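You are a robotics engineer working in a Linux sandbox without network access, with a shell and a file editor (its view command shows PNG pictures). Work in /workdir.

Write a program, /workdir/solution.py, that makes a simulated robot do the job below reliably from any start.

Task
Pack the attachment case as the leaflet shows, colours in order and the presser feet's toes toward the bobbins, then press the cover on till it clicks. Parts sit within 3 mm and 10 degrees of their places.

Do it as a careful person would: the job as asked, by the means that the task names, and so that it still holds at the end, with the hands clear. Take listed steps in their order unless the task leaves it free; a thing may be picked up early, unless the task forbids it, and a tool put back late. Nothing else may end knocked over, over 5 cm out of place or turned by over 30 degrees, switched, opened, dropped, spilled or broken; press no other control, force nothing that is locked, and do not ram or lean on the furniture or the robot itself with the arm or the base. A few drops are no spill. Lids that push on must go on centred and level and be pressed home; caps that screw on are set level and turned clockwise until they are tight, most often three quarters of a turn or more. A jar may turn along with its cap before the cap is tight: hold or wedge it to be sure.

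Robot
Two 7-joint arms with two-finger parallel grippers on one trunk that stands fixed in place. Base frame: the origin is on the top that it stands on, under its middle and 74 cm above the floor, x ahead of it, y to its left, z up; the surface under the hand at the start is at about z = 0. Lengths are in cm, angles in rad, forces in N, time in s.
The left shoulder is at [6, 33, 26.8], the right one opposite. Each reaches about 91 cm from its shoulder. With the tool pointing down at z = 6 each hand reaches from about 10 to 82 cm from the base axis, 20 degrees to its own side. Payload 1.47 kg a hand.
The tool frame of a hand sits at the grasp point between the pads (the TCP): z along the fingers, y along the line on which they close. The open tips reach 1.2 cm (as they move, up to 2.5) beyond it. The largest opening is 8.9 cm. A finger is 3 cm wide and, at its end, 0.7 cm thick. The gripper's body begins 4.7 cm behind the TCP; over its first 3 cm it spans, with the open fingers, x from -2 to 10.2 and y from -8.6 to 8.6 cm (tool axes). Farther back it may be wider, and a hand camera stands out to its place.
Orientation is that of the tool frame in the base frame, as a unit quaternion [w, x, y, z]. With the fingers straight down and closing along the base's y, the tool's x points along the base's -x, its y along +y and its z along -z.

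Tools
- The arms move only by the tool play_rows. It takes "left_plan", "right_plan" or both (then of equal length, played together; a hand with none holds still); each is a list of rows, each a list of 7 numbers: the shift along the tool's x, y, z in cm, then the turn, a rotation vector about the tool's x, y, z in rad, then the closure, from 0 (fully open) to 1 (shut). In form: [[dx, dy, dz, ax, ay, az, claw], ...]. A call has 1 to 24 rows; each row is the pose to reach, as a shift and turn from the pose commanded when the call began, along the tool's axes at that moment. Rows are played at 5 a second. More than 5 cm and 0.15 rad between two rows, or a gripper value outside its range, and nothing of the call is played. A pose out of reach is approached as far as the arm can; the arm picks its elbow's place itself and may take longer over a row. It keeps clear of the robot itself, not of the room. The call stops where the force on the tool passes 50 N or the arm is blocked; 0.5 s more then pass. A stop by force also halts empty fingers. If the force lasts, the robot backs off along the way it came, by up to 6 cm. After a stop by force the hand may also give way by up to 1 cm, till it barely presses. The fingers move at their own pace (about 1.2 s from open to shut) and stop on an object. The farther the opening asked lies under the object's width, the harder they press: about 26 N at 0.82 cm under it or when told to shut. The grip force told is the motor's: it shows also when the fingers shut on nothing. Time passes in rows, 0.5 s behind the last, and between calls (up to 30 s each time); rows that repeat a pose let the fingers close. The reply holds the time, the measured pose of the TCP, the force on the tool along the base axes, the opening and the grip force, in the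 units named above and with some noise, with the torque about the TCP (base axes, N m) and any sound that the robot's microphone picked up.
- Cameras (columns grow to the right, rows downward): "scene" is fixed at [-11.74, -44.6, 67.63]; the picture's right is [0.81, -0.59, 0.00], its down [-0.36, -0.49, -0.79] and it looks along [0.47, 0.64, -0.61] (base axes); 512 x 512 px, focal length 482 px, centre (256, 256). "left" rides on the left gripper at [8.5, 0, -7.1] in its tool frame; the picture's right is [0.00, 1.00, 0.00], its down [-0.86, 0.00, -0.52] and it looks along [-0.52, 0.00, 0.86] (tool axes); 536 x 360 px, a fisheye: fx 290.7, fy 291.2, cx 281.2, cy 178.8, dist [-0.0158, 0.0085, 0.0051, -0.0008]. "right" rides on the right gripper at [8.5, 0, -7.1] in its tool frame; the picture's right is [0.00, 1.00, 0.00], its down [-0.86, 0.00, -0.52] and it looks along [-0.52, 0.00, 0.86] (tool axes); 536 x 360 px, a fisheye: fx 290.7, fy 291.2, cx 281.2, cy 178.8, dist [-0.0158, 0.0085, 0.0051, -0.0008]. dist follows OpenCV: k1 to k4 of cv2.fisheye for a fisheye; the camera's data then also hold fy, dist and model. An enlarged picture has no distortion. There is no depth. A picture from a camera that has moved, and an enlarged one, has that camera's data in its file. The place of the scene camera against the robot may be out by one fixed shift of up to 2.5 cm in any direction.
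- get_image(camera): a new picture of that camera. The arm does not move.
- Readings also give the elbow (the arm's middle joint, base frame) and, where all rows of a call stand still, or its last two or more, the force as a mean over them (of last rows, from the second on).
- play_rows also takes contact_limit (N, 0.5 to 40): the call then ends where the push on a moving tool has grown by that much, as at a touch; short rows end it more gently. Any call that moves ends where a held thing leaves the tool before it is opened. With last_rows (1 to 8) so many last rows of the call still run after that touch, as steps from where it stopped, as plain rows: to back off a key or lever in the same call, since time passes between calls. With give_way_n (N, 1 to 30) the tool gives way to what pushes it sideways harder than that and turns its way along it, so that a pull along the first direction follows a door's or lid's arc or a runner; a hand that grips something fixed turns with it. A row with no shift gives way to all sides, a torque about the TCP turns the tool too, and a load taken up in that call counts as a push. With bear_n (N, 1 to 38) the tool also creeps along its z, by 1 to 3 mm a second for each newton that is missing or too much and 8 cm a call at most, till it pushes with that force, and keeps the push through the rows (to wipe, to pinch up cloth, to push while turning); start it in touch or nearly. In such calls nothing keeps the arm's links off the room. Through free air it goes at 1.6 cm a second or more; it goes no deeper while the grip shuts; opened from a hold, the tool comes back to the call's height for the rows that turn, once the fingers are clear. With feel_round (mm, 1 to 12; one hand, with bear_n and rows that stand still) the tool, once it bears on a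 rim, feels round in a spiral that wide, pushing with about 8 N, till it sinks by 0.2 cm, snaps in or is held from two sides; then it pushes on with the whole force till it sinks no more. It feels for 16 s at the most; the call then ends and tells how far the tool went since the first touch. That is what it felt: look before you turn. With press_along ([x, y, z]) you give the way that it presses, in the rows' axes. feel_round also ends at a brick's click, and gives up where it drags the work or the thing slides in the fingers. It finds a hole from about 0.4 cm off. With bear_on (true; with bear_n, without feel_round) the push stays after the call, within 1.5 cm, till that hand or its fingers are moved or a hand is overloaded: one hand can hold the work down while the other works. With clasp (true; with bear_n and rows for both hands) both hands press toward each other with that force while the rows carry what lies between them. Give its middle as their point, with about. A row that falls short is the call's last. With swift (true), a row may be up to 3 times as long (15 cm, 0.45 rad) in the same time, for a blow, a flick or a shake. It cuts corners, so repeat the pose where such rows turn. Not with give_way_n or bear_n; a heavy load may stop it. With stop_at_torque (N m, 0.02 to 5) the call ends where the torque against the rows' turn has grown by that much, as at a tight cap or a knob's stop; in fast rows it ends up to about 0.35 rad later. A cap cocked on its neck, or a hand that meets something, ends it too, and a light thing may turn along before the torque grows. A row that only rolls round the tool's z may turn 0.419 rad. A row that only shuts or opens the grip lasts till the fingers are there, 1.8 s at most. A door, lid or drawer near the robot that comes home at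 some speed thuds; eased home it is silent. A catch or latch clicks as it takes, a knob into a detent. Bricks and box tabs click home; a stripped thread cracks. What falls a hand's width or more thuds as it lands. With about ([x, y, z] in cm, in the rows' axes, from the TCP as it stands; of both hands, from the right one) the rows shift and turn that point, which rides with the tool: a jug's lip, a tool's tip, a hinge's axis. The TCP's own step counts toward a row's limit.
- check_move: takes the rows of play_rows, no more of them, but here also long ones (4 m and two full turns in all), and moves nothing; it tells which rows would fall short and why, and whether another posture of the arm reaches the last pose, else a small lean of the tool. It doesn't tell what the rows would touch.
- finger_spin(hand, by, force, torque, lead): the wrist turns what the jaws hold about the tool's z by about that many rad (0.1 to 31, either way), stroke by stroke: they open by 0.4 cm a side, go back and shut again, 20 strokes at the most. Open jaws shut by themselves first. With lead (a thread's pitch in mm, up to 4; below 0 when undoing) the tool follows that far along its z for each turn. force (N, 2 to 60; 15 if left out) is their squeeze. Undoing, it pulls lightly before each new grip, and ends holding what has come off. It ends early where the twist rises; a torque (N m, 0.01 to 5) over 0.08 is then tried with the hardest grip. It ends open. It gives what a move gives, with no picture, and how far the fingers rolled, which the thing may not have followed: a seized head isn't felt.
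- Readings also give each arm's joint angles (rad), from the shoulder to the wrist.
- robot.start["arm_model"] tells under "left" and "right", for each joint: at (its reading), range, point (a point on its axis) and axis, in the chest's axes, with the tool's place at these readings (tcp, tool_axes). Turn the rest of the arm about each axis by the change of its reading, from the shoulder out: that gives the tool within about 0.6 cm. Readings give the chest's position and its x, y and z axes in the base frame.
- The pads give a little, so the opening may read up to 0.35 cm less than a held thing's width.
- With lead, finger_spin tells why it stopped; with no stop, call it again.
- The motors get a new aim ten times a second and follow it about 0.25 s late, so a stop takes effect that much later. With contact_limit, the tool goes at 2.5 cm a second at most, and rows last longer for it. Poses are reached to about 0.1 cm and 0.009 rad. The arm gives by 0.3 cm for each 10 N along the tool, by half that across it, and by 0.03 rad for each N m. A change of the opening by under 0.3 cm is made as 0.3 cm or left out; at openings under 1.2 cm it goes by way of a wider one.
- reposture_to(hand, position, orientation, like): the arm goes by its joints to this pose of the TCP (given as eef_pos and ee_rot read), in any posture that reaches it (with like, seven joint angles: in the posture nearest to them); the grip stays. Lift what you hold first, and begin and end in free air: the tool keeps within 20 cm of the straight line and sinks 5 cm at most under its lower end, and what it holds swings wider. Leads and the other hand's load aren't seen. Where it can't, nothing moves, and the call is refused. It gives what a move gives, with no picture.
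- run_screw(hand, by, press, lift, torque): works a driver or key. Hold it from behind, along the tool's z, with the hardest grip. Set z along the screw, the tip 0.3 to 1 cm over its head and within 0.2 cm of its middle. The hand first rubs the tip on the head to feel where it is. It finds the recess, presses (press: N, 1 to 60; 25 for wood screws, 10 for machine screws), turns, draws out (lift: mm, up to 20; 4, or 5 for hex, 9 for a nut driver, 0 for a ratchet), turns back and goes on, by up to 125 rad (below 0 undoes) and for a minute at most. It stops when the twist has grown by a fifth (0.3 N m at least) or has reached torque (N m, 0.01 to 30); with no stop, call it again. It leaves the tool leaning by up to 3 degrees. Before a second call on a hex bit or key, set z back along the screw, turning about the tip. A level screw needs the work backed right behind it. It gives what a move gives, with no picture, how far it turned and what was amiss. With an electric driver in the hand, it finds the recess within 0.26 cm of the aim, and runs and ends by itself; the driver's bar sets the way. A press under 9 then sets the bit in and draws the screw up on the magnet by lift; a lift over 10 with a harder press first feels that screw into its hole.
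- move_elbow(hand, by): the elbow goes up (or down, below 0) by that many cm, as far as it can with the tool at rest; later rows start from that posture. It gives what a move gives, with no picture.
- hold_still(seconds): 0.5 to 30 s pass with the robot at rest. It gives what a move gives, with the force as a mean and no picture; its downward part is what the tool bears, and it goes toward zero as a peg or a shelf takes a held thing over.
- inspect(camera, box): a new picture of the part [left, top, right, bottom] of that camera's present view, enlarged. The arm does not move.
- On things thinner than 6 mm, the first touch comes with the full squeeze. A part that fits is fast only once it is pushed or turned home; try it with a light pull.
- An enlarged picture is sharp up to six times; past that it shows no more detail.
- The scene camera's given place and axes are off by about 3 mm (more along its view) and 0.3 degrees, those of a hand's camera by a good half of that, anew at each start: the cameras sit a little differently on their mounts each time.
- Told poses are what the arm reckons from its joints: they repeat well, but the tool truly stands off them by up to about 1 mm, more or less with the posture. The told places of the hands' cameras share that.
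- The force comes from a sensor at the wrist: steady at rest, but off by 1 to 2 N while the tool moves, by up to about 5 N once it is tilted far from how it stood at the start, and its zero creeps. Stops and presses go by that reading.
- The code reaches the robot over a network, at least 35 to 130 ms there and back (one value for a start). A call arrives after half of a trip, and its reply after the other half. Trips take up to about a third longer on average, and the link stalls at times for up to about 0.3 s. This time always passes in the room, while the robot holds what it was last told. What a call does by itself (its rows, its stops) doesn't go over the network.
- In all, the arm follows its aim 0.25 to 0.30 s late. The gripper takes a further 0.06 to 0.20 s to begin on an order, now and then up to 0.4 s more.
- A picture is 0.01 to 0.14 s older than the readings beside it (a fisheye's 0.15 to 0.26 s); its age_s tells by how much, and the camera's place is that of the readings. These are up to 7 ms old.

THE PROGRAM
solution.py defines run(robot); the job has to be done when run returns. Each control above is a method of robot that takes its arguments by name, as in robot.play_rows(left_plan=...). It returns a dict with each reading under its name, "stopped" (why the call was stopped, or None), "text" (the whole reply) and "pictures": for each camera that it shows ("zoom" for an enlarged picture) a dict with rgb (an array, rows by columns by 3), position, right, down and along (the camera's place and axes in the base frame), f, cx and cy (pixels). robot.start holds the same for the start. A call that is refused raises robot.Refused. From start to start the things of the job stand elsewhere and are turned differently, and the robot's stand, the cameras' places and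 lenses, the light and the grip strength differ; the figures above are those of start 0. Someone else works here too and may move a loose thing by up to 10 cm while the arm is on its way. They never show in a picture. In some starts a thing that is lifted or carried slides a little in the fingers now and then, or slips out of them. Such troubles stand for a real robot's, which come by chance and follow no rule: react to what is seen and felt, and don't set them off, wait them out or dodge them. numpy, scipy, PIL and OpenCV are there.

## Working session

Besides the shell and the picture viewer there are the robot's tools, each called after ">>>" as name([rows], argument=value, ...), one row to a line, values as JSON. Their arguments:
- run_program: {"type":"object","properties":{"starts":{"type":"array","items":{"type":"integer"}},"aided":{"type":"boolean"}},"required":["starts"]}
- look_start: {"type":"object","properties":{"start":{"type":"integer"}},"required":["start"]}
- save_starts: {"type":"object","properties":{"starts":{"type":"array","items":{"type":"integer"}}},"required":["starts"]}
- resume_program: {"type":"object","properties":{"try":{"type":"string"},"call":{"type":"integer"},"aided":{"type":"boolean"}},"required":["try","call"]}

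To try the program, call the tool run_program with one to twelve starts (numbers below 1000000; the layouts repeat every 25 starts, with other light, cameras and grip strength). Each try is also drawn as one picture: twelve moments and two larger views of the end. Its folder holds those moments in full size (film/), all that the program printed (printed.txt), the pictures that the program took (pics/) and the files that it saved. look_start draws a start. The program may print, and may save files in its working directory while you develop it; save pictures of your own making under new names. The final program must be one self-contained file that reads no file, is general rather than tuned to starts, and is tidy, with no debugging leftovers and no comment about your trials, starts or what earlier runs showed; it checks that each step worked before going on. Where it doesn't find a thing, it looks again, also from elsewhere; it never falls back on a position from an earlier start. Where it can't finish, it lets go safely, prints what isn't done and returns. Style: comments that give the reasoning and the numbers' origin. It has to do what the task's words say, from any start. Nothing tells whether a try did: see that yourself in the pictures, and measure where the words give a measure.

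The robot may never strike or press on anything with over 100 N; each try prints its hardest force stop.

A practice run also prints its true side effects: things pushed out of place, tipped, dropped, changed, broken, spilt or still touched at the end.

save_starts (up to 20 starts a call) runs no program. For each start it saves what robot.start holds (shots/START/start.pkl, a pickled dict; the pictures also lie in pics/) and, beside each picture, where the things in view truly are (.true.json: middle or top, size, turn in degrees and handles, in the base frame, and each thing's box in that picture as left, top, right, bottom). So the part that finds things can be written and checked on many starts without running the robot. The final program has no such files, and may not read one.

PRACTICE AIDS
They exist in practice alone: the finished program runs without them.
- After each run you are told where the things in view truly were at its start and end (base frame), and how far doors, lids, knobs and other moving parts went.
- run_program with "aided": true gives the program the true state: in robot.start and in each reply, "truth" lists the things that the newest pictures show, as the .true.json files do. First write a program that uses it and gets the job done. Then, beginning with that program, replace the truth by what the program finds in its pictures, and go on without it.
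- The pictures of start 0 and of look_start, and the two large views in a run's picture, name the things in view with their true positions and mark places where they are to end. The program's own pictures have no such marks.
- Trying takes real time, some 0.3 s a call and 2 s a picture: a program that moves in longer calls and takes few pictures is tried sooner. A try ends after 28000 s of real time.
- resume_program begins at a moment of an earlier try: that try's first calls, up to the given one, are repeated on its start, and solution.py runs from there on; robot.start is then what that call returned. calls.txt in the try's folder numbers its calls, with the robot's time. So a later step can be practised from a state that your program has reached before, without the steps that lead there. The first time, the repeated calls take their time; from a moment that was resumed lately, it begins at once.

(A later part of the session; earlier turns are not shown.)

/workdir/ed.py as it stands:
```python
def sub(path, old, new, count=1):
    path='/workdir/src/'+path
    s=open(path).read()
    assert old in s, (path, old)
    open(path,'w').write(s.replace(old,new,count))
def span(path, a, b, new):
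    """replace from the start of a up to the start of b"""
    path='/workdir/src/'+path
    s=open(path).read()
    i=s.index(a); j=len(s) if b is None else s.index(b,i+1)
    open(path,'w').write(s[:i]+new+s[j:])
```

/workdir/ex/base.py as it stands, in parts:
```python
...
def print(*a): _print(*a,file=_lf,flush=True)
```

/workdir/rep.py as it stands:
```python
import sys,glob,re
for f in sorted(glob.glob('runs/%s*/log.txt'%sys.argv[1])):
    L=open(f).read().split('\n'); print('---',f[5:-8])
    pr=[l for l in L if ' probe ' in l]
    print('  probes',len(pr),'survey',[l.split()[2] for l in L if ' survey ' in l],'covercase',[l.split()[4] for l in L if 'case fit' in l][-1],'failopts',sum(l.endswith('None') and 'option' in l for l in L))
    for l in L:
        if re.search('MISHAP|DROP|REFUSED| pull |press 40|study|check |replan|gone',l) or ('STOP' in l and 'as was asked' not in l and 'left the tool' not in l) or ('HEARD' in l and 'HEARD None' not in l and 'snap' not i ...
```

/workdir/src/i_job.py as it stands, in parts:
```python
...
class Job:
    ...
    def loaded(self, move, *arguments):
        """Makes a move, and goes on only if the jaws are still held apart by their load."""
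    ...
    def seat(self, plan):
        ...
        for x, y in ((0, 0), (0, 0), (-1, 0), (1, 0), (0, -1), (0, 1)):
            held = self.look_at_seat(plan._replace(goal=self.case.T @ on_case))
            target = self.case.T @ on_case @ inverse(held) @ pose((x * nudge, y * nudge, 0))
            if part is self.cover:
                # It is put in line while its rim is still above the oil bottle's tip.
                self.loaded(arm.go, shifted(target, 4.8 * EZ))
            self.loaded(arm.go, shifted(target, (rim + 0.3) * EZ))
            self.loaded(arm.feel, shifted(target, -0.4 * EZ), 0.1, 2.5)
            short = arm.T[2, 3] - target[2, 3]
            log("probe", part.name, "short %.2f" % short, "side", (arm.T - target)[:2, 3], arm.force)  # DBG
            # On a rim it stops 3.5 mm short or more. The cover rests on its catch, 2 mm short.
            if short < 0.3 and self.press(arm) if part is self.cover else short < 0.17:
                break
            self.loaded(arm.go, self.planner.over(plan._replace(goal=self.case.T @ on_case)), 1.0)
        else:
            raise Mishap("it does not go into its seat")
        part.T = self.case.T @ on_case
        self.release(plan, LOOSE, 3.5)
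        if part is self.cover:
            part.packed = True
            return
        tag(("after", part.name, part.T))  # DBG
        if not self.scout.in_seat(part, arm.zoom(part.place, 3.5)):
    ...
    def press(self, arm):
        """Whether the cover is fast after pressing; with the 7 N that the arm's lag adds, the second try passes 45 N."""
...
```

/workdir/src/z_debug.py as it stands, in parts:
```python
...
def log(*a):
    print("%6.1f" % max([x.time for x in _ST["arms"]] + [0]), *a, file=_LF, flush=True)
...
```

>>> run_program(starts=[113,200,201,202,204,205,207,208,210,211,217,218])

```text
start 113: the program ran to its end; ended at 593 s after 407 calls; force stops 0; side effects: none; picture: runs/031_start113/film.png
truly, at the start (base frame, cm): plastic bobbin middle [48.0, -7.3, 0.5], turned 162.0 degrees; plastic bobbin middle [17.5, 3.8, 0.5], turned -122.0 degrees; plastic bobbin middle [38.4, -28.2, 0.5], turned 7.0 degrees; plastic bobbin middle [9.8, -3.5, 0.5], turned 162.0 degrees; bobbin case middle [53.1, -16.6, 0.7], turned 155.0 degrees; bobbin case middle [27.5, -4.1, 0.7], turned 145.0 degrees; zip foot middle [31.9, -11.3, 1.2], turned -2.0 degrees; gliding foot middle [45.8, -0.3, 1.2], turned 70.0 degrees; hemming foot middle [22.5, -4.9, 1.2], turned 170.0 degrees; needle pack middle [35.5, -2.8, 0.8], turned 142.0 degrees; needle pack middle [23.8, -17.9, 0.8], turned 74.0 degrees; oil bottle middle [17.6, 8.1, 2.1], turned 0.0 degrees; seam guide middle [15.3, 14.4, 0.8], turned 19.0 degrees; clear cover middle [24.1, 46.0, 3.5], turned -49.0 degrees; case leaflet middle [55.0, 25.2, 13.3], turned -83.0 degrees; attachment case middle [31.0, 18.5, 1.3], turned -90.0 degrees
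truly, at the end (base frame, cm): plastic bobbin middle [26.4, 26.0, 2.1], turned -168.0 degrees; plastic bobbin middle [26.5, 22.3, 2.1], turned -121.0 degrees; plastic bobbin middle [26.5, 18.7, 2.1], turned 99.0 degrees; plastic bobbin middle [26.5, 15.1, 2.1], turned -107.0 degrees; bobbin case middle [30.6, 11.0, 1.9], turned -89.0 degrees; bobbin case middle [26.7, 11.0, 1.9], turned 91.0 degrees; zip foot middle [30.8, 26.2, 2.4], turned -89.0 degrees; gliding foot middle [30.8, 22.5, 2.4], turned -90.0 degrees; hemming foot middle [30.8, 18.9, 2.4], turned -89.0 degrees; needle pack middle [35.4, 24.9, 2.0], turned 90.0 degrees; needle pack middle [35.4, 18.7, 2.0], turned 90.0 degrees; oil bottle middle [35.1, 11.5, 3.3], turned 0.0 degrees; seam guide middle [30.8, 15.1, 2.0], turned -90.0 degrees; clear cover middle [31.0, 18.5, 4.5], turned -90.0 degrees; winder leaflet middle [37.9, -65.0, 13.3], turned -90.0 degrees; scrap tray middle [14.0, -84.5, 1.3], turned -90.0 degrees
red bobbin: it is not where it was
cover: it slipped out of the fingers
All parts are packed, and the cover has clicked home.

start 200: the program ran to its end; ended at 443 s after 326 calls; force stops 0; side effects: none; picture: runs/031_start200/film.png
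truly, at the start (base frame, cm): plastic bobbin middle [36.2, -18.1, 0.5], turned 48.0 degrees; plastic bobbin middle [29.9, 2.7, 0.5], turned 133.0 degrees; plastic bobbin middle [46.7, 11.9, 0.5], turned -155.0 degrees; plastic bobbin middle [24.0, 1.7, 0.5], turned 100.0 degrees; bobbin case middle [44.3, 5.8, 0.7], turned 122.0 degrees; bobbin case middle [47.4, -13.8, 0.7], turned -128.0 degrees; zip foot middle [17.0, 4.8, 1.2], turned -97.0 degrees; gliding foot middle [46.0, -2.3, 1.2], turned 130.0 degrees; hemming foot middle [24.0, -2.8, 1.2], turned 7.0 degrees; needle pack middle [51.3, 2.5, 0.8], turned -14.0 degrees; needle pack middle [38.4, 3.2, 0.8], turned 155.0 degrees; oil bottle middle [40.4, -5.6, 2.1], turned -32.0 degrees; seam guide middle [58.2, -9.1, 0.8], turned -10.0 degrees; clear cover middle [37.6, 55.6, 3.5], turned -94.0 degrees; attachment case middle [36.0, 23.5, 1.3], turned -90.0 degrees; case leaflet middle [62.3, 29.6, 13.3], turned -90.0 degrees
truly, at the end (base frame, cm): plastic bobbin middle [31.5, 31.0, 2.1], turned 137.0 degrees; plastic bobbin middle [31.5, 27.4, 2.1], turned 133.0 degrees; plastic bobbin middle [31.5, 23.8, 2.1], turned -156.0 degrees; plastic bobbin middle [31.5, 20.2, 2.1], turned 100.0 degrees; bobbin case middle [31.7, 16.1, 1.9], turned 90.0 degrees; bobbin case middle [35.7, 16.1, 1.9], turned -90.0 degrees; zip foot middle [35.8, 31.2, 2.4], turned -90.0 degrees; gliding foot middle [35.8, 27.5, 2.4], turned -90.0 degrees; hemming foot middle [35.8, 24.0, 2.4], turned -90.0 degrees; needle pack middle [40.4, 29.9, 2.0], turned 90.0 degrees; needle pack middle [40.4, 23.7, 2.0], turned -90.0 degrees; oil bottle middle [40.0, 16.4, 3.3], turned -17.0 degrees; seam guide middle [35.9, 20.1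, 2.0], turned 90.0 degrees; clear cover middle [36.0, 23.5, 4.5], turned -90.0 degrees; winder leaflet middle [42.9, -60.0, 13.3], turned -90.0 degrees; scrap tray middle [19.0, -79.5, 1.3], turned -90.0 degrees
oil bottle: it is not where it was
All parts are packed, and the cover has clicked home.

start 201: the program ran to its end; ended at 575 s after 382 calls; force stops 0; side effects: none; picture: runs/031_start201/film.png
truly, at the start (base frame, cm): plastic bobbin middle [12.0, 14.7, 0.5], turned -16.0 degrees; plastic bobbin middle [42.0, -3.8, 0.5], turned 59.0 degrees; plastic bobbin middle [20.0, 16.1, 0.5], turned -100.0 degrees; plastic bobbin middle [47.8, 19.9, 0.5], turned -148.0 degrees; bobbin case middle [41.6, -13.8, 0.7], turned -113.0 degrees; bobbin case middle [18.3, -12.7, 0.7], turned -23.0 degrees; zip foot middle [59.0, 4.2, 1.2], turned -93.0 degrees; gliding foot middle [29.4, -6.0, 1.2], turned 90.0 degrees; hemming foot middle [48.7, -12.0, 1.2], turned 22.0 degrees; needle pack middle [39.7, 3.7, 0.8], turned 95.0 degrees; needle pack middle [59.8, -2.9, 0.8], turned -37.0 degrees; oil bottle middle [48.3, 36.5, 2.1], turned -155.0 degrees; seam guide middle [54.5, -16.1, 0.8], turned -164.0 degrees; clear cover middle [26.1, 51.5, 3.5], turned 66.0 degrees; case leaflet middle [61.9, 27.5, 13.3], turned -90.0 degrees; attachment case middle [36.0, 23.5, 1.3], turned -90.0 degrees
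truly, at the end (base frame, cm): plastic bobbin middle [31.5, 31.0, 2.1], turned -17.0 degrees; plastic bobbin middle [31.5, 27.5, 2.1], turned 60.0 degrees; plastic bobbin middle [31.5, 23.8, 2.1], turned -101.0 degrees; plastic bobbin middle [31.4, 20.2, 2.1], turned 122.0 degrees; bobbin case middle [31.7, 16.1, 1.9], turned -90.0 degrees; bobbin case middle [35.7, 16.1, 1.9], turned 90.0 degrees; zip foot middle [35.8, 31.2, 2.4], turned -90.0 degrees; gliding foot middle [35.8, 27.6, 2.4], turned -90.0 degrees; hemming foot middle [35.8, 24.0, 2.4], turned -90.0 degrees; needle pack middle [40.4, 29.9, 2.0], turned 90.0 degrees; needle pack middle [40.4, 23.7, 2.0], turned -90.0 degrees; oil bottle middle [40.0, 16.6, 3.3], turned -155.0 degrees; seam guide middle [35.8, 20.1, 2.0], turned -90.0 degrees; clear cover middle [36.0, 23.5, 4.5], turned 90.0 degrees; winder leaflet middle [42.9, -60.0, 13.3], turned -90.0 degrees; scrap tray middle [19.0, -79.5, 1.3], turned -90.0 degrees
All parts are packed, and the cover has clicked home.

start 202: the program ran to its end; ended at 464 s after 320 calls; force stops 0; side effects: none; picture: runs/031_start202/film.png
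truly, at the start (base frame, cm): plastic bobbin middle [38.4, -17.7, 0.5], turned 54.0 degrees; plastic bobbin middle [46.5, 2.9, 0.5], turned -109.0 degrees; plastic bobbin middle [46.7, -7.3, 0.5], turned -4.0 degrees; plastic bobbin middle [28.1, -2.8, 0.5], turned 155.0 degrees; bobbin case middle [43.5, -18.8, 0.7], turned 61.0 degrees; bobbin case middle [18.2, 12.1, 0.7], turned -58.0 degrees; zip foot middle [24.1, 5.8, 1.2], turned -164.0 degrees; gliding foot middle [43.2, 8.6, 1.2], turned -145.0 degrees; hemming foot middle [36.2, -5.1, 1.2], turned -29.0 degrees; needle pack middle [15.7, 6.0, 0.8], turned 152.0 degrees; needle pack middle [27.8, -19.4, 0.8], turned -168.0 degrees; oil bottle middle [23.0, -10.2, 2.1], turned 140.0 degrees; seam guide middle [56.6, -7.7, 0.8], turned 135.0 degrees; clear cover middle [32.0, 61.5, 3.5], turned -6.0 degrees; attachment case middle [36.0, 23.5, 1.3], turned -90.0 degrees; case leaflet middle [60.6, 25.4, 13.3], turned -91.0 degrees
truly, at the end (base frame, cm): plastic bobbin middle [31.5, 31.0, 2.1], turned 144.0 degrees; plastic bobbin middle [31.5, 27.4, 2.1], turned -20.0 degrees; plastic bobbin middle [31.5, 23.8, 2.1], turned -5.0 degrees; plastic bobbin middle [31.5, 20.2, 2.1], turned 156.0 degrees; bobbin case middle [35.7, 16.1, 1.9], turned 90.0 degrees; bobbin case middle [31.7, 16.1, 1.9], turned -90.0 degrees; zip foot middle [35.8, 31.2, 2.4], turned -90.0 degrees; gliding foot middle [35.8, 27.6, 2.4], turned -90.0 degrees; hemming foot middle [35.8, 24.0, 2.4], turned -90.0 degrees; needle pack middle [40.5, 29.8, 2.0], turned 90.0 degrees; needle pack middle [40.4, 23.7, 2.0], turned -90.0 degrees; oil bottle middle [40.0, 16.5, 3.3], turned 140.0 degrees; seam guide middle [35.8, 20.1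, 2.0], turned 90.0 degrees; clear cover middle [36.0, 23.5, 4.5], turned -90.0 degrees; winder leaflet middle [42.9, -60.0, 13.3], turned -90.0 degrees; scrap tray middle [19.0, -79.5, 1.3], turned -90.0 degrees
All parts are packed, and the cover has clicked home.

start 204: the program ran to its end; ended at 701 s after 475 calls; force stops 0; side effects: none; picture: runs/031_start204/film.png
truly, at the start (base frame, cm): plastic bobbin middle [33.9, -25.1, 0.5], turned 24.0 degrees; plastic bobbin middle [12.7, 4.4, 0.5], turned -13.0 degrees; plastic bobbin middle [25.8, -3.2, 0.5], turned 74.0 degrees; plastic bobbin middle [21.1, -9.1, 0.5], turned 165.0 degrees; bobbin case middle [38.6, -0.5, 0.7], turned 42.0 degrees; bobbin case middle [13.8, 9.4, 0.7], turned -132.0 degrees; zip foot middle [44.4, 2.8, 1.2], turned -2.0 degrees; gliding foot middle [43.7, 24.9, 1.2], turned -29.0 degrees; hemming foot middle [41.0, -9.5, 1.2], turned -149.0 degrees; needle pack middle [48.7, -12.9, 0.8], turned -1.0 degrees; needle pack middle [40.1, -23.6, 0.8], turned -35.0 degrees; oil bottle middle [26.6, -10.7, 2.1], turned 95.0 degrees; seam guide middle [56.2, -4.4, 0.8], turned -111.0 degrees; clear cover middle [30.4, 47.4, 3.5], turned 42.0 degrees; case leaflet middle [56.9, 22.5, 13.3], turned -90.0 degrees; attachment case middle [31.0, 18.5, 1.3], turned -90.0 degrees
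truly, at the end (base frame, cm): plastic bobbin middle [26.6, 25.9, 2.1], turned 165.0 degrees; plastic bobbin middle [26.5, 22.3, 2.1], turned 76.0 degrees; plastic bobbin middle [26.5, 18.7, 2.1], turned 72.0 degrees; plastic bobbin middle [26.6, 15.1, 2.1], turned -106.0 degrees; bobbin case middle [30.8, 11.0, 1.9], turned 90.0 degrees; bobbin case middle [26.8, 11.0, 1.9], turned -90.0 degrees; zip foot middle [30.9, 26.1, 2.4], turned -90.0 degrees; gliding foot middle [30.9, 22.5, 2.4], turned -90.0 degrees; hemming foot middle [30.8, 18.9, 2.4], turned -90.0 degrees; needle pack middle [35.4, 24.7, 2.0], turned 89.0 degrees; needle pack middle [35.5, 18.6, 2.0], turned -90.0 degrees; oil bottle middle [35.1, 11.4, 3.3], turned 94.0 degrees; seam guide middle [30.8, 15.0, 2.0], turned -90.0 degrees; clear cover middle [31.1, 18.4, 4.5], turned -90.0 degrees; winder leaflet middle [37.9, -65.0, 13.3], turned -90.0 degrees; scrap tray middle [14.0, -84.5, 1.3], turned -90.0 degrees
red bobbin: it does not go into its seat
red bobbin: it slipped out of the fingers
seam guide: it slipped out of the fingers
seam guide: it is not where it was
All parts are packed, and the cover has clicked home.

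start 205: the program ran to its end; ended at 632 s after 435 calls; force stops 0; side effects: none; picture: runs/031_start205/film.png
truly, at the start (base frame, cm): plastic bobbin middle [36.0, 9.6, 0.5], turned -140.0 degrees; plastic bobbin middle [20.2, -8.5, 0.5], turned 111.0 degrees; plastic bobbin middle [12.1, 16.9, 0.5], turned -33.0 degrees; plastic bobbin middle [19.4, -14.1, 0.5], turned -69.0 degrees; bobbin case middle [22.6, 4.1, 0.7], turned -24.0 degrees; bobbin case middle [12.3, -7.6, 0.7], turned -60.0 degrees; zip foot middle [46.0, -6.2, 1.2], turned 56.0 degrees; gliding foot middle [27.9, -12.0, 1.2], turned 78.0 degrees; hemming foot middle [14.5, 4.5, 1.2], turned -55.0 degrees; needle pack middle [51.8, -11.1, 0.8], turned 46.0 degrees; needle pack middle [41.5, 0.5, 0.8], turned 145.0 degrees; oil bottle middle [44.1, -18.0, 2.1], turned 164.0 degrees; seam guide middle [52.2, 1.1, 0.8], turned 157.0 degrees; clear cover middle [18.0, 56.0, 3.5], turned 24.0 degrees; case leaflet middle [56.4, 31.2, 13.3], turned -85.0 degrees; attachment case middle [31.0, 23.5, 1.3], turned -90.0 degrees
truly, at the end (base frame, cm): plastic bobbin middle [26.4, 31.0, 2.1], turned -157.0 degrees; plastic bobbin middle [26.4, 27.5, 2.1], turned 112.0 degrees; plastic bobbin middle [26.4, 23.9, 2.1], turned -32.0 degrees; plastic bobbin middle [26.5, 20.3, 2.1], turned -69.0 degrees; bobbin case middle [30.7, 16.1, 1.9], turned 90.0 degrees; bobbin case middle [26.6, 16.1, 1.9], turned -90.0 degrees; zip foot middle [30.8, 31.3, 2.4], turned -90.0 degrees; gliding foot middle [30.7, 27.7, 2.4], turned -90.0 degrees; hemming foot middle [30.7, 24.0, 2.4], turned -90.0 degrees; needle pack middle [35.4, 29.9, 2.0], turned 90.0 degrees; needle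 pack middle [35.3, 23.7, 2.0], turned 90.0 degrees; oil bottle middle [34.9, 16.5, 3.3], turned 164.0 degrees; seam guide middle [30.8, 20.1, 2.0], turned -90.0 degrees; clear cover middle [30.9, 23.5, 4.5], turned -90.0 degrees; winder leaflet middle [37.9, -60.0, 13.3], turned -90.0 degrees; scrap tray middle [14.0, -79.5, 1.3], turned -90.0 degrees
red bobbin: the jaws did not close on it as they should
All parts are packed, and the cover has clicked home.

start 207: the program ran to its end; ended at 879 s after 559 calls; force stops 0; side effects: none; picture: runs/031_start207/film.png
truly, at the start (base frame, cm): plastic bobbin middle [25.2, 23.4, 0.5], turned 85.0 degrees; plastic bobbin middle [48.7, -14.5, 0.5], turned -10.0 degrees; plastic bobbin middle [19.1, 20.6, 0.5], turned 42.0 degrees; plastic bobbin middle [24.1, 10.7, 0.5], turned 81.0 degrees; bobbin case middle [32.1, 0.4, 0.7], turned -168.0 degrees; bobbin case middle [29.5, -13.4, 0.7], turned 93.0 degrees; zip foot middle [19.3, -8.8, 1.2], turned 73.0 degrees; gliding foot middle [63.5, 5.7, 1.2], turned 18.0 degrees; hemming foot middle [25.1, -5.3, 1.2], turned 176.0 degrees; needle pack middle [44.2, 7.3, 0.8], turned 69.0 degrees; needle pack middle [10.9, 9.3, 0.8], turned 63.0 degrees; oil bottle middle [18.8, 25.3, 2.1], turned -78.0 degrees; seam guide middle [63.3, -13.7, 0.8], turned 3.0 degrees; clear cover middle [29.0, 50.5, 3.5], turned -104.0 degrees; attachment case middle [36.0, 23.5, 1.3], turned -90.0 degrees; case leaflet middle [60.3, 32.5, 13.3], turned -85.0 degrees
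truly, at the end (base frame, cm): plastic bobbin middle [31.5, 31.0, 2.1], turned 85.0 degrees; plastic bobbin middle [31.5, 27.4, 2.1], turned 79.0 degrees; plastic bobbin middle [31.5, 23.8, 2.1], turned 104.0 degrees; plastic bobbin middle [31.5, 20.2, 2.1], turned 81.0 degrees; bobbin case middle [31.7, 16.1, 1.9], turned -90.0 degrees; bobbin case middle [35.8, 16.0, 1.9], turned 90.0 degrees; zip foot middle [35.9, 31.3, 2.4], turned -90.0 degrees; gliding foot middle [35.8, 27.6, 2.4], turned -90.0 degrees; hemming foot middle [35.9, 24.0, 2.4], turned -90.0 degrees; needle pack middle [40.4, 29.9, 2.0], turned 90.0 degrees; needle pack middle [40.4, 23.7, 2.0], turned 90.0 degrees; oil bottle middle [40.0, 16.5, 3.3], turned -78.0 degrees; seam guide middle [35.8, 20.1, 2.0], turned 90.0 degrees; clear cover middle [36.0, 23.5, 4.5], turned -90.0 degrees; winder leaflet middle [42.9, -60.0, 13.3], turned -90.0 degrees; scrap tray middle [19.0, -79.5, 1.3], turned -90.0 degrees
green bobbin: it slipped out of the fingers
hemming foot: it is not where it was
All parts are packed, and the cover has clicked home.

start 208: the program ran to its end; ended at 499 s after 342 calls; force stops 0; side effects: none; picture: runs/031_start208/film.png
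truly, at the start (base frame, cm): plastic bobbin middle [43.7, -12.5, 0.5], turned -18.0 degrees; plastic bobbin middle [28.9, 3.1, 0.5], turned -113.0 degrees; plastic bobbin middle [42.9, 12.2, 0.5], turned -128.0 degrees; plastic bobbin middle [51.7, -6.0, 0.5], turned -72.0 degrees; bobbin case middle [44.1, 1.2, 0.7], turned -83.0 degrees; bobbin case middle [45.9, -7.1, 0.7], turned 112.0 degrees; zip foot middle [54.4, -19.4, 1.2], turned 178.0 degrees; gliding foot middle [37.3, 33.3, 1.2], turned 171.0 degrees; hemming foot middle [57.0, -12.6, 1.2], turned -172.0 degrees; needle pack middle [29.5, -4.5, 0.8], turned 178.0 degrees; needle pack middle [20.2, -7.0, 0.8], turned 131.0 degrees; oil bottle middle [40.4, -4.4, 2.1], turned -87.0 degrees; seam guide middle [43.0, -17.2, 0.8], turned 120.0 degrees; clear cover middle [32.2, 49.7, 3.5], turned 138.0 degrees; case leaflet middle [56.9, 22.5, 13.3], turned -90.0 degrees; attachment case middle [31.0, 18.5, 1.3], turned -90.0 degrees
truly, at the end (base frame, cm): plastic bobbin middle [26.5, 26.0, 2.1], turned -23.0 degrees; plastic bobbin middle [26.5, 22.4, 2.1], turned -113.0 degrees; plastic bobbin middle [26.5, 18.8, 2.1], turned 143.0 degrees; plastic bobbin middle [26.5, 15.3, 2.1], turned 23.0 degrees; bobbin case middle [30.7, 11.2, 1.9], turned -90.0 degrees; bobbin case middle [26.7, 11.1, 1.9], turned 90.0 degrees; zip foot middle [30.8, 26.2, 2.4], turned -90.0 degrees; gliding foot middle [30.8, 22.6, 2.4], turned -90.0 degrees; hemming foot middle [30.9, 19.0, 2.4], turned -90.0 degrees; needle pack middle [35.3, 25.0, 2.0], turned -90.0 degrees; needle pack middle [35.4, 18.8, 2.0], turned 90.0 degrees; oil bottle middle [35.1, 11.5, 3.3], turned -87.0 degrees; seam guide middle [30.8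, 15.1, 2.0], turned 90.0 degrees; clear cover middle [31.0, 18.5, 4.5], turned 90.0 degrees; winder leaflet middle [37.9, -65.0, 13.3], turned -90.0 degrees; scrap tray middle [14.0, -84.5, 1.3], turned -90.0 degrees
All parts are packed, and the cover has clicked home.

start 210: the program ran to its end; ended at 807 s after 526 calls; force stops 0; side effects: none; picture: runs/031_start210/film.png
truly, at the start (base frame, cm): plastic bobbin middle [31.0, 1.0, 0.5], turned -104.0 degrees; plastic bobbin middle [32.0, 5.3, 0.5], turned -160.0 degrees; plastic bobbin middle [37.1, 37.9, 0.5], turned 65.0 degrees; plastic bobbin middle [21.3, 22.6, 0.5], turned -83.0 degrees; bobbin case middle [15.2, 2.4, 0.7], turned 13.0 degrees; bobbin case middle [21.0, -3.5, 0.7], turned 45.0 degrees; zip foot middle [61.0, -12.2, 1.2], turned 80.0 degrees; gliding foot middle [48.1, 21.6, 1.2], turned -5.0 degrees; hemming foot middle [17.4, 18.1, 1.2], turned -138.0 degrees; needle pack middle [31.5, -6.6, 0.8], turned 36.0 degrees; needle pack middle [43.5, 7.8, 0.8], turned -50.0 degrees; oil bottle middle [55.4, -4.1, 2.1], turned -169.0 degrees; seam guide middle [17.8, 11.4, 0.8], turned -45.0 degrees; clear cover middle [26.4, 54.3, 3.5], turned -145.0 degrees; case leaflet middle [61.7, 24.4, 13.3], turned -93.0 degrees; attachment case middle [36.0, 23.5, 1.3], turned -90.0 degrees
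truly, at the end (base frame, cm): plastic bobbin middle [31.5, 31.0, 2.1], turned -15.0 degrees; plastic bobbin middle [31.5, 27.5, 2.1], turned -158.0 degrees; plastic bobbin middle [31.5, 23.9, 2.1], turned 67.0 degrees; plastic bobbin middle [31.5, 20.3, 2.1], turned -83.0 degrees; bobbin case middle [31.7, 16.2, 1.9], turned 91.0 degrees; bobbin case middle [35.7, 16.2, 1.9], turned 90.0 degrees; zip foot middle [35.8, 31.3, 2.4], turned -90.0 degrees; gliding foot middle [35.8, 27.7, 2.4], turned -90.0 degrees; hemming foot middle [35.8, 24.1, 2.4], turned -90.0 degrees; needle pack middle [40.4, 29.9, 2.0], turned 90.0 degrees; needle pack middle [40.5, 23.8, 2.0], turned -90.0 degrees; oil bottle middle [40.1, 16.5, 3.3], turned -80.0 degrees; seam guide middle [35.8, 20.1, 2.0], turned 90.0 degrees; clear cover middle [36.0, 23.5, 4.5], turned 90.0 degrees; winder leaflet middle [42.9, -60.0, 13.3], turned -90.0 degrees; scrap tray middle [19.0, -79.5, 1.3], turned -90.0 degrees
zip foot: it slipped out of the fingers
seam guide: it slipped out of the fingers
All parts are packed, and the cover has clicked home.

start 211: the program ran to its end; ended at 512 s after 363 calls; force stops 0; side effects: none; picture: runs/031_start211/film.png
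truly, at the start (base frame, cm): plastic bobbin middle [45.5, 0.2, 0.5], turned 54.0 degrees; plastic bobbin middle [47.1, 16.0, 0.5], turned -118.0 degrees; plastic bobbin middle [52.0, -2.0, 0.5], turned -94.0 degrees; plastic bobbin middle [61.5, -4.1, 0.5], turned 35.0 degrees; bobbin case middle [30.7, 8.6, 0.7], turned 44.0 degrees; bobbin case middle [39.0, -12.9, 0.7], turned -116.0 degrees; zip foot middle [41.0, 1.9, 1.2], turned -23.0 degrees; gliding foot middle [39.6, -18.3, 1.2], turned 118.0 degrees; hemming foot middle [26.4, -9.2, 1.2], turned -67.0 degrees; needle pack middle [30.2, -15.4, 0.8], turned -11.0 degrees; needle pack middle [68.1, -4.8, 0.8], turned -76.0 degrees; oil bottle middle [45.8, 7.2, 2.1], turned -144.0 degrees; seam guide middle [21.1, 7.6, 0.8], turned -171.0 degrees; clear cover middle [25.3, 51.6, 3.5], turned 43.0 degrees; attachment case middle [36.0, 23.5, 1.3], turned -90.0 degrees; case leaflet middle [62.5, 32.1, 13.3], turned -91.0 degrees
truly, at the end (base frame, cm): plastic bobbin middle [31.6, 31.0, 2.1], turned 54.0 degrees; plastic bobbin middle [31.5, 27.4, 2.1], turned -114.0 degrees; plastic bobbin middle [31.5, 23.8, 2.1], turned -94.0 degrees; plastic bobbin middle [31.5, 20.2, 2.1], turned 34.0 degrees; bobbin case middle [35.7, 16.1, 1.9], turned 90.0 degrees; bobbin case middle [31.7, 16.1, 1.9], turned -90.0 degrees; zip foot middle [35.9, 31.2, 2.4], turned -90.0 degrees; gliding foot middle [35.8, 27.6, 2.4], turned -90.0 degrees; hemming foot middle [35.8, 23.9, 2.4], turned -90.0 degrees; needle pack middle [40.5, 29.9, 2.0], turned 90.0 degrees; needle pack middle [40.4, 23.6, 2.0], turned -90.0 degrees; oil bottle middle [40.0, 16.5, 3.3], turned -143.0 degrees; seam guide middle [35.8, 20.1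, 2.0], turned -90.0 degrees; clear cover middle [36.0, 23.5, 4.5], turned -90.0 degrees; winder leaflet middle [42.9, -60.0, 13.3], turned -90.0 degrees; scrap tray middle [19.0, -79.5, 1.3], turned -90.0 degrees
All parts are packed, and the cover has clicked home.

start 217: the program ran to its end; ended at 469 s after 333 calls; force stops 0; side effects: none; picture: runs/031_start217/film.png
truly, at the start (base frame, cm): plastic bobbin middle [61.8, 4.6, 0.5], turned 64.0 degrees; plastic bobbin middle [43.1, 4.4, 0.5], turned 94.0 degrees; plastic bobbin middle [34.0, 7.6, 0.5], turned 152.0 degrees; plastic bobbin middle [38.4, 6.0, 0.5], turned -26.0 degrees; bobbin case middle [36.1, -15.9, 0.7], turned -17.0 degrees; bobbin case middle [21.4, -16.6, 0.7], turned -138.0 degrees; zip foot middle [39.4, 0.2, 1.2], turned -107.0 degrees; gliding foot middle [45.4, 9.9, 1.2], turned -72.0 degrees; hemming foot middle [55.8, 2.2, 1.2], turned 98.0 degrees; needle pack middle [45.2, -15.9, 0.8], turned 121.0 degrees; needle pack middle [22.7, -5.3, 0.8], turned -29.0 degrees; oil bottle middle [50.8, -11.2, 2.1], turned 42.0 degrees; seam guide middle [21.8, 12.2, 0.8], turned -140.0 degrees; clear cover middle [25.5, 51.2, 3.5], turned -131.0 degrees; attachment case middle [36.0, 23.5, 1.3], turned -90.0 degrees; case leaflet middle [62.0, 34.1, 13.3], turned -89.0 degrees
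truly, at the end (base frame, cm): plastic bobbin middle [31.5, 31.0, 2.1], turned 67.0 degrees; plastic bobbin middle [31.5, 27.4, 2.1], turned -176.0 degrees; plastic bobbin middle [31.5, 23.8, 2.1], turned -111.0 degrees; plastic bobbin middle [31.5, 20.2, 2.1], turned -23.0 degrees; bobbin case middle [31.7, 16.1, 1.9], turned -90.0 degrees; bobbin case middle [35.6, 16.1, 1.9], turned -90.0 degrees; zip foot middle [35.9, 31.2, 2.4], turned -90.0 degrees; gliding foot middle [35.8, 27.6, 2.4], turned -90.0 degrees; hemming foot middle [35.9, 24.0, 2.4], turned -90.0 degrees; needle pack middle [40.4, 29.9, 2.0], turned 90.0 degrees; needle pack middle [40.5, 23.7, 2.0], turned 90.0 degrees; oil bottle middle [40.0, 16.5, 3.3], turned 42.0 degrees; seam guide middle [35.8, 20.0, 2.0], turned -90.0 degrees; clear cover middle [36.0, 23.5, 4.5], turned 90.0 degrees; winder leaflet middle [42.9, -60.0, 13.3], turned -90.0 degrees; scrap tray middle [19.0, -79.5, 1.3], turned -90.0 degrees
seam guide: the jaws did not close on it as they should
All parts are packed, and the cover has clicked home.

start 218: the program ran to its end; ended at 493 s after 343 calls; force stops 0; side effects: none; picture: runs/031_start218/film.png
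truly, at the start (base frame, cm): plastic bobbin middle [46.0, -4.3, 0.5], turned -85.0 degrees; plastic bobbin middle [25.6, -8.4, 0.5], turned 131.0 degrees; plastic bobbin middle [32.7, 4.2, 0.5], turned -164.0 degrees; plastic bobbin middle [22.7, 6.4, 0.5], turned 150.0 degrees; bobbin case middle [54.4, -10.4, 0.7], turned -119.0 degrees; bobbin case middle [31.1, -19.0, 0.7], turned -13.0 degrees; zip foot middle [35.6, -10.9, 1.2], turned 106.0 degrees; gliding foot middle [66.3, -13.3, 1.2], turned -144.0 degrees; hemming foot middle [49.7, 3.2, 1.2], turned 85.0 degrees; needle pack middle [39.6, 5.7, 0.8], turned 122.0 degrees; needle pack middle [27.4, -2.4, 0.8], turned 180.0 degrees; oil bottle middle [47.1, 15.3, 2.1], turned -169.0 degrees; seam guide middle [15.9, -3.9, 0.8], turned 150.0 degrees; clear cover middle [26.4, 50.7, 3.5], turned 69.0 degrees; case leaflet middle [62.3, 29.4, 13.3], turned -91.0 degrees; attachment case middle [36.0, 23.5, 1.3], turned -90.0 degrees
truly, at the end (base frame, cm): plastic bobbin middle [31.5, 31.0, 2.1], turned -85.0 degrees; plastic bobbin middle [31.5, 27.4, 2.1], turned 131.0 degrees; plastic bobbin middle [31.6, 23.8, 2.1], turned -158.0 degrees; plastic bobbin middle [31.5, 20.2, 2.1], turned 157.0 degrees; bobbin case middle [31.8, 16.2, 1.9], turned -90.0 degrees; bobbin case middle [35.6, 16.2, 1.9], turned 90.0 degrees; zip foot middle [35.9, 31.2, 2.4], turned -90.0 degrees; gliding foot middle [35.9, 27.6, 2.4], turned -90.0 degrees; hemming foot middle [35.8, 24.0, 2.4], turned -90.0 degrees; needle pack middle [40.4, 29.9, 2.0], turned 90.0 degrees; needle pack middle [40.4, 23.7, 2.0], turned -90.0 degrees; oil bottle middle [40.0, 16.5, 3.3], turned -169.0 degrees; seam guide middle [35.8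, 20.1, 2.0], turned -90.0 degrees; clear cover middle [36.0, 23.5, 4.5], turned 90.0 degrees; winder leaflet middle [42.9, -60.0, 13.3], turned -90.0 degrees; scrap tray middle [19.0, -79.5, 1.3], turned -90.0 degrees
All parts are packed, and the cover has clicked home.
```

```bash
cd /workdir && grep -c ok v/simbatch3.txt; grep BAD v/simbatch3.txt; python rep.py 031
```

```text
48
15 24  BAD ['cover', 'green bobbin'] t 453 cpu 42 steps 41 max 26 drops 0 puts 1 failopt 24 parks 3 j3 1.0 top 6.7 mis 7 
23 24  BAD ['cover', 'yellow bobbin'] t 377 cpu 46 steps 43 max 26 drops 0 puts 1 failopt 18 parks 6 j3 0.8 top 5.7 mis 8 
--- 031_start113
  probes 14 survey ['4'] covercase 0.44 failopts 0
     93.7 MISHAP red bobbin it is not where it was
    109.6 study red bobbin 2 0.89 at [41.957 -3.841  0.5  ] lean 0.01 lowest 0.04
    505.9 DROP cover [26.565 36.198  8.181] 0.84
    507.5 MISHAP cover it slipped out of the fingers
    521.7 study cover [95, 96] 0.61 (array([24.924, 41.406, -0.367]), array([ 0.016, -0.009,  1.   ]), np.float64(2.1580666785474154))
--- 031_start200
  probes 17 survey ['4'] covercase 0.65 failopts 0
    346.8 MISHAP oil bottle it is not where it was
    358.7 study oil bottle 2 0.88 at [ 39.747 -11.926   2.167] lean 0.01 lowest 0.11
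--- 031_start201
  probes 18 survey ['5'] covercase 0.53 failopts 0
--- 031_start202
  probes 16 survey ['4'] covercase 0.57 failopts 0
--- 031_start204
  probes 22 survey ['4'] covercase 0.53 failopts 1
    143.1 MISHAP red bobbin it does not go into its seat
    167.9 study red bobbin 2 0.92 at [ 51.031 -22.92    0.407] lean 0.02 lowest -0.07
    180.7 DROP red bobbin [35.422 -6.534  3.87 ] 1.41
    182.2 MISHAP red bobbin it slipped out of the fingers
    197.5 study red bobbin 2 0.93 at [ 38.704 -10.933   0.52 ] lean 0.02 lowest 0.05
    300.9 replan
    555.3 DROP seam guide [28.327  5.56   4.452] 0.48
    557.0 MISHAP seam guide it slipped out of the fingers
    570.9 study seam guide 2 0.74 at [27.269  0.589  0.765] lean 0.01 lowest -0.06
    575.5 MISHAP seam guide it is not where it was
    589.9 study seam guide 2 0.70 at [31.751  4.49   0.801] lean 0.02 lowest -0.04
--- 031_start205
  probes 20 survey ['4'] covercase 0.56 failopts 24
     88.4 MISHAP red bobbin the jaws did not close on it as they should
    100.6 study red bobbin 2 0.92 at [31.382  3.895  0.434] lean 0.02 lowest -0.03
--- 031_start207
  probes 21 survey ['7'] covercase 0.50 failopts 37
    277.1 DROP green bobbin [41.313 -4.702  3.209] 1.19
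    278.8 MISHAP green bobbin it slipped out of the fingers
    290.1 study green bobbin 2 0.90 at [37.255 -0.786  0.503] lean 0.01 lowest 0.04
    462.1 MISHAP hemming foot it is not where it was
    475.3 study hemming foot 2 0.73 at [20.113 -3.55   1.231] lean 0.00 lowest 0.03
    620.3 study purple needle pack 2 0.88 at [40.381 23.949  2.13 ] lean 0.09 lowest 1.17
--- 031_start208
  probes 14 survey ['4'] covercase 0.51 failopts 0
    339.0 replan
--- 031_start210
  probes 18 survey ['4'] covercase 0.50 failopts 35
    402.8 DROP zip foot [33.896  8.497  4.336] 0.16
    404.4 MISHAP zip foot it slipped out of the fingers
    417.4 study zip foot 2 0.76 at [35.859  8.766  0.434] lean 1.65 lowest -0.08
    460.6 study zip foot 2 0.75 at [28.852  3.296  1.148] lean 0.00 lowest -0.06
    714.2 DROP seam guide [25.824 15.316  4.159] 0.32
    715.8 MISHAP seam guide it slipped out of the fingers
    728.8 study seam guide 2 0.68 at [22.166 13.756  0.716] lean 0.01 lowest -0.10
--- 031_start211
  probes 19 survey ['7'] covercase 0.59 failopts 0
--- 031_start217
  probes 17 survey ['4'] covercase 0.60 failopts 0
    389.1 MISHAP seam guide the jaws did not close on it as they should
    404.9 study seam guide 2 0.74 at [23.811 17.377  0.901] lean 0.01 lowest 0.09
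--- 031_start218
  probes 18 survey ['4'] covercase 0.58 failopts 0
```

```bash
cd /workdir && F='elbow\|rollout failed\|no route\|speck\|option.*None'; grep -v "$F" runs/031_start204/log.txt | awk '/mount/{c++} c>=1' | head -28 | cut -c1-170; grep -v "$F" runs/031_start204/log.txt | awk '$1>200 && $1<262' | grep "probe\|held\|case fit" | cut -c1-170; echo; grep -v "$F" runs/031_start207/log.txt | awk '$1>590 && $1<665' | cut -c1-170; for f in 15_24 23_24; do grep "==\|SIM\|MISHAP" v/sim_$f.txt | grep -B3 -A3 -m1 "no arm"; done
```

```text
  83.9 mount 5 [-0.064  0.089  0.026 -0.001 -0.001 -0.    30.986 18.551  0.009 -1.572] [0.536 0.865 0.51  0.639 0.369 0.566]
  86.5 option right red bobbin cost 1.1 w 2.10 1.4 lean 0.00 put 0.00 twists 0.26 0.86 goal [26.6 25.9  1.7] 21
  94.9 pick fit 31 0.91 [0.153 0.408 0.025] -0.0
 101.1 gripped 2.09 [-0.024  0.01  -0.035] [-0.3 -0.2  0.3]
 101.1 carry 24 top 4.6
 107.5 case fit 32 0.83 [31.045 18.404 -0.135] [-0.005 -0.005 -0.003]
 107.5 held fit 33 0.83 [-0.004 -0.025 -0.006] [-0.    -0.006 -0.   ]
 111.6 probe red bobbin short 0.55 side [-0.021  0.049] [-1.3  0.2 -0.2]
 113.0 case fit 34 0.83 [31.04  18.373 -0.141] [-0.003 -0.005 -0.004]
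 113.0 held fit 35 0.84 [-0.006 -0.025 -0.005] [-0.    -0.006  0.   ]
 117.5 probe red bobbin short 0.45 side [-0.04  -0.005] [-1.3  1.  -0.4]
 118.9 case fit 36 0.82 [31.094 18.319 -0.146] [-0.005 -0.006 -0.003]
 118.9 held fit 37 0.84 [-0.005 -0.026 -0.005] [-0.    -0.004 -0.   ]
 122.7 probe red bobbin short 0.90 side [-0.021  0.057] [-1.   0.6  0.3]
 124.2 case fit 38 0.83 [31.07  18.33  -0.136] [-0.004 -0.005 -0.005]
 124.2 held fit 39 0.85 [-0.006 -0.026 -0.005] [-0.001 -0.003 -0.   ]
 128.7 probe red bobbin short 0.42 side [ 0.006 -0.024] [-1.   0.8 -0.4]
 130.1 case fit 40 0.83 [31.158 18.31  -0.153] [-0.003 -0.007 -0.003]
 130.1 held fit 41 0.84 [-0.006 -0.026 -0.005] [-0.001 -0.002 -0.   ]
 135.0 probe red bobbin short 0.30 side [-0.025 -0.003] [-1.   0.5 -0.4]
 136.5 case fit 42 0.83 [31.122 18.245 -0.136] [-0.005 -0.004 -0.003]
 136.5 held fit 43 0.84 [-0.006 -0.026 -0.005] [-0.001 -0.001 -0.   ]
 141.6 probe red bobbin short 0.20 side [0.01  0.016] [-0.6  0.   0.4]
 143.1 MISHAP red bobbin it does not go into its seat
 152.3 set down [0.078 0.023 0.001] lean 0.00 fall 0.00
 155.7 == red bobbin False
 158.8 clutter 8 (array([ 24., -92.,   0.]), array([ 48. , -43.5,  27. ]))
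 167.9 study red bobbin 2 0.92 at [ 51.031 -22.92    0.407] lean 0.02 lowest -0.07
 212.1 case fit 57 0.82 [31.106 18.311 -0.053] [-0.001  0.005 -0.005]
 212.1 held fit 58 0.88 [-0.039 -0.023 -0.004] [ 0.001 -0.005  0.   ]
 217.7 probe red bobbin short 0.05 side [0.056 0.016] [0.1 0.  0.5]
 238.5 case fit 61 0.87 [31.126 18.332 -0.031] [-0.001  0.    -0.004]
 238.5 held fit 62 0.85 [ 0.018 -0.025 -0.005] [ 0.001 -0.006  0.   ]
 243.8 probe yellow bobbin short 0.04 side [-0.049 -0.004] [ 0.  -0.4  0.3]
 261.5 case fit 65 0.89 [31.127 18.336 -0.005] [-0.001  0.003 -0.008]
 261.5 held fit 66 0.83 [-0.01  -0.027 -0.005] [-0.    -0.005  0.   ]

 591.6 pick fit 103 0.66 [-0.244 -0.436 -0.023] 0.02
 596.9 gripped 2.21 [-0.011  0.06  -0.001] [-0.7  0.1  0.3]
 596.9 carry 18 top 5.1
 601.5 case fit 104 0.72 [35.925 23.463 -0.003] [-0.003  0.    -0.   ]
 601.5 held fit 105 0.81 [-0.031 -0.01   0.005] [-0.001  0.003  0.001]
 604.1 probe purple needle pack short 0.70 side [0.002 0.047] [-0.6  0.   0.6]
 605.5 case fit 106 0.69 [35.933 23.484 -0.03 ] [-0.002  0.001  0.001]
 605.5 held fit 107 0.54 [-0.007 -0.01   0.69 ] [ 0.    -0.027 -0.001]
 609.4 probe purple needle pack short 0.10 side [ 0.011 -0.011] [-0.7 -0.1  0.7]
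 612.3 in seat purple needle pack 108 0.83 0.59
 620.3 in seat purple needle pack 109 0.74 0.43
 620.3 study purple needle pack 2 0.88 at [40.381 23.949  2.13 ] lean 0.09 lowest 1.17
 620.3 == purple needle pack [40.38 23.95  2.13]
 630.5 option left purple needle pack cost 3.8 w 2.20 1.4 lean 0.00 put 0.09 twists -1.31 -1.00 goal [40.5  3.   0. ] 5
 632.5 pick fit 111 0.90 [0.015 0.008 0.034] -0.0
 637.8 gripped 2.21 [0.006 0.015 0.021] [-0.5 -0.1  0.4]
 637.8 carry 13 top 2.1
 643.8 set down [ 0.074 -0.     0.034] lean 0.00 fall 0.03
 647.0 == purple needle pack [40.57  3.    0.75]
 648.4 option left purple needle pack cost 0.7 w 2.20 1.4 lean 0.00 put 0.00 twists -1.00 -1.31 goal [40.3 23.7  1.2] 4
 650.2 pick fit 112 0.77 [ 0.042  0.01  -0.   ] 0.0
 655.7 gripped 2.21 [-0.042  0.011  0.052] [-0.4  0.   0.1]
 655.7 carry 12 top 4.2
 659.0 case fit 113 0.79 [35.946 23.555  0.068] [ 0.007  0.01  -0.   ]
 659.0 held fit 114 0.88 [-0.016 -0.017 -0.001] [ 0.     0.011 -0.001]
 663.3 probe purple needle pack short -0.01 side [-0.01 -0.04] [-0.8  0.1  0.7]
MISHAP green bobbin it is not where it was
== green bobbin False
== green bobbin [ 7.84 -1.09  0.45]
MISHAP green bobbin no arm can take it where it lies
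== green bobbin False
== green bobbin [ 7.84 -1.09  0.45]
MISHAP green bobbin no arm can take it where it lies
MISHAP yellow bobbin it is not where it was
== yellow bobbin False
== yellow bobbin [ 72.33 -44.18   0.45]
MISHAP yellow bobbin no arm can take it where it lies
== yellow bobbin False
== yellow bobbin [ 72.33 -44.18   0.45]
MISHAP yellow bobbin no arm can take it where it lies
```

```bash
cd /workdir && cat > t_short.py <<'EOF'
import glob,re,sys,numpy as np
from collections import defaultdict
rows=[]
num=lambda s:[float(x) for x in re.findall(r'-?\d+\.\d*',s)]
for f in sorted(glob.glob('runs/0*/log.txt')):
    if f<'runs/029': continue
    h=c=None; k=0; arm=''
    for l in open(f):
        if ' option ' in l: arm=l.split()[2]
        if 'gripped' in l: k=0
        if 'case fit' in l: c=num(l[l.index('case fit'):])
        if 'held fit' in l: h=num(l[l.index('held fit'):])
        if ' probe ' in l and h:
            name=l[l.index('probe')+6:l.index(' short')]; v=num(l[l.index('short'):])
            rows.append(dict(run=f[5:-8],name=name.split()[-1] if 'bobbin case' not in name else 'bcase',k=k,short=v[0],side=v[1:3],c=c,h=h,arm=arm)); h=None; k+=1
print(len(rows))
for name in sorted({r['name'] for r in rows}):
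    R=[r for r in rows if r['name']==name]
    ok=[r for r in R if r['short']<0.17 or (name=='bobbin' and r['short']<0.25)]
    z=np.array([r['c'][3] for r in ok]); s=np.array([r['short'] for r in ok])
    first=[r for r in R if r['k']==0]
    print(name,len(R),'first-try fails %d/%d'%(sum(r['short']>=0.17 for r in first),len(first)),'z %.3f±%.3f short %.3f±%.3f slope %.2f resid %.3f'%(z.mean(),z.std(),s.mean(),s.std(),np.polyfit(z,s,1)[0] if z.std()>.003 else 0,(s+z).std()))
R=[r for r in rows if r['name']!='cover' and r['k']==0]
for lo,hi in((0,.02),(.02,.04),(.04,.07),(.07,.1),(.1,1)):
    Q=[r for r in R if lo<=abs(r['c'][3])<hi]; print('|z|',lo,hi,len(Q),'fail %.2f'%np.mean([r['short']>=0.17 for r in Q]))
for lo,hi in((0,.02),(.02,.04),(.04,.06),(.06,1)):
    Q=[r for r in R if lo<=np.hypot(*r['side'])<hi]; print('|side|',lo,hi,len(Q),'fail %.2f'%np.mean([r['short']>=0.17 for r in Q]))
for lo,hi in((0,.015),(.015,.03),(.03,.05),(.05,1)):
    Q=[r for r in R if lo<=abs(r['h'][1])<hi]; print('|held x|',lo,hi,len(Q),'fail %.2f'%np.mean([r['short']>=0.17 for r in Q]))
print('tries',np.bincount([r['k'] for r in rows if r['name']!='cover']))
EOF
python t_short.py
```

```text
431
bcase 61 first-try fails 11/50 z -0.009±0.054 short -0.017±0.045 slope -0.71 resid 0.028
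bobbin 131 first-try fails 18/101 z 0.005±0.045 short 0.042±0.044 slope -0.63 resid 0.038
bottle 27 first-try fails 2/25 z 0.025±0.034 short -0.023±0.040 slope -0.66 resid 0.036
cover 24 first-try fails 1/24 z 0.005±0.008 short 0.043±0.040 slope 0.58 resid 0.042
foot 83 first-try fails 5/75 z 0.004±0.033 short -0.021±0.037 slope -0.56 resid 0.035
guide 34 first-try fails 4/26 z -0.006±0.032 short -0.004±0.050 slope -0.21 resid 0.056
pack 71 first-try fails 13/51 z -0.003±0.040 short -0.008±0.052 slope -0.67 resid 0.046
|z| 0 0.02 133 fail 0.12
|z| 0.02 0.04 97 fail 0.20
|z| 0.04 0.07 67 fail 0.19
|z| 0.07 0.1 20 fail 0.10
|z| 0.1 1 11 fail 0.27
|side| 0 0.02 46 fail 0.11
|side| 0.02 0.04 126 fail 0.11
|side| 0.04 0.06 94 fail 0.19
|side| 0.06 1 62 fail 0.26
|held x| 0 0.015 116 fail 0.11
|held x| 0.015 0.03 92 fail 0.18
|held x| 0.03 0.05 63 fail 0.19
|held x| 0.05 1 57 fail 0.19
tries [328  53  17   5   2   2]
```

```bash
cd /workdir && cat > tmp.py <<'EOF'
from ed import *
span('i_job.py','''            short = arm.T[2, 3] - target[2, 3]''','''                break
            self.loaded(arm.go, self.planner.over''','''            # One picture tells the case's height to 0.5 mm, the arm knows the table's to 0.3 mm.
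            short = arm.T[2, 3] - target[2, 3] + 0.7 * self.case.T[2, 3]
            log("probe", part.name, "short %.2f" % short, "side", (arm.T - target)[:2, 3], arm.force)  # DBG
            if short < rim / 2 and (part is not self.cover or self.press(arm)):
''')
EOF
python tmp.py && sed -n '/    def seat(self/,/def look_at_seat/p' src/i_job.py; grep -v "elbow\|speck\|case fit" v/sim_15_24.txt | awk '/== green bobbin \[ 7.84/{c++} c==1' | grep "option\|no route\|==\|rollout" | cut -c1-160 | awk '!/rollout/ || (n++<6)' | head -30
```

```text
    def seat(self, plan):
        arm, part, grip, goal = plan
        on_case = inverse(self.case.T) @ self.scout.seat_for(part, goal)
        # How far above its seat a thing meets the peg's tip, the pocket's rim or, for the cover, the foam's edge.
        rim = (PEG_TOP if part.on_peg else FOAM_TOP) - part.seat[2, 3]
        nudge = 0.15 if part is self.cover else POCKET_PLAY
        # The arm's scatter alone lands it on the rim now and then; only later tries assume that the look is off.
        for x, y in ((0, 0), (0, 0), (-1, 0), (1, 0), (0, -1), (0, 1)):
            held = self.look_at_seat(plan._replace(goal=self.case.T @ on_case))
            target = self.case.T @ on_case @ inverse(held) @ pose((x * nudge, y * nudge, 0))
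            if part is self.cover:
                # It is put in line while its rim is still above the oil bottle's tip.
                self.loaded(arm.go, shifted(target, 4.8 * EZ))
            self.loaded(arm.go, shifted(target, (rim + 0.3) * EZ))
            self.loaded(arm.feel, shifted(target, -0.4 * EZ), 0.1, 2.5)
            # One picture tells the case's height to 0.5 mm, the arm knows the table's to 0.3 mm.
            short = arm.T[2, 3] - target[2, 3] + 0.7 * self.case.T[2, 3]
            log("probe", part.name, "short %.2f" % short, "side", (arm.T - target)[:2, 3], arm.force)  # DBG
            if short < rim / 2 and (part is not self.cover or self.press(arm)):
                break
            self.loaded(arm.go, self.planner.over(plan._replace(goal=self.case.T @ on_case)), 1.0)
        else:
            raise Mishap("it does not go into its seat")
        part.T = self.case.T @ on_case
        self.release(plan, LOOSE, 3.5)
        if part is self.cover:
            part.packed = True
            return
        tag(("after", part.name, part.T))  # DBG
        if not self.scout.in_seat(part, arm.zoom(part.place, 3.5)):
            self.scout.study(part)

    def look_at_seat(self, plan):
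== green bobbin [ 7.84 -1.09  0.45]
== green bobbin False
```

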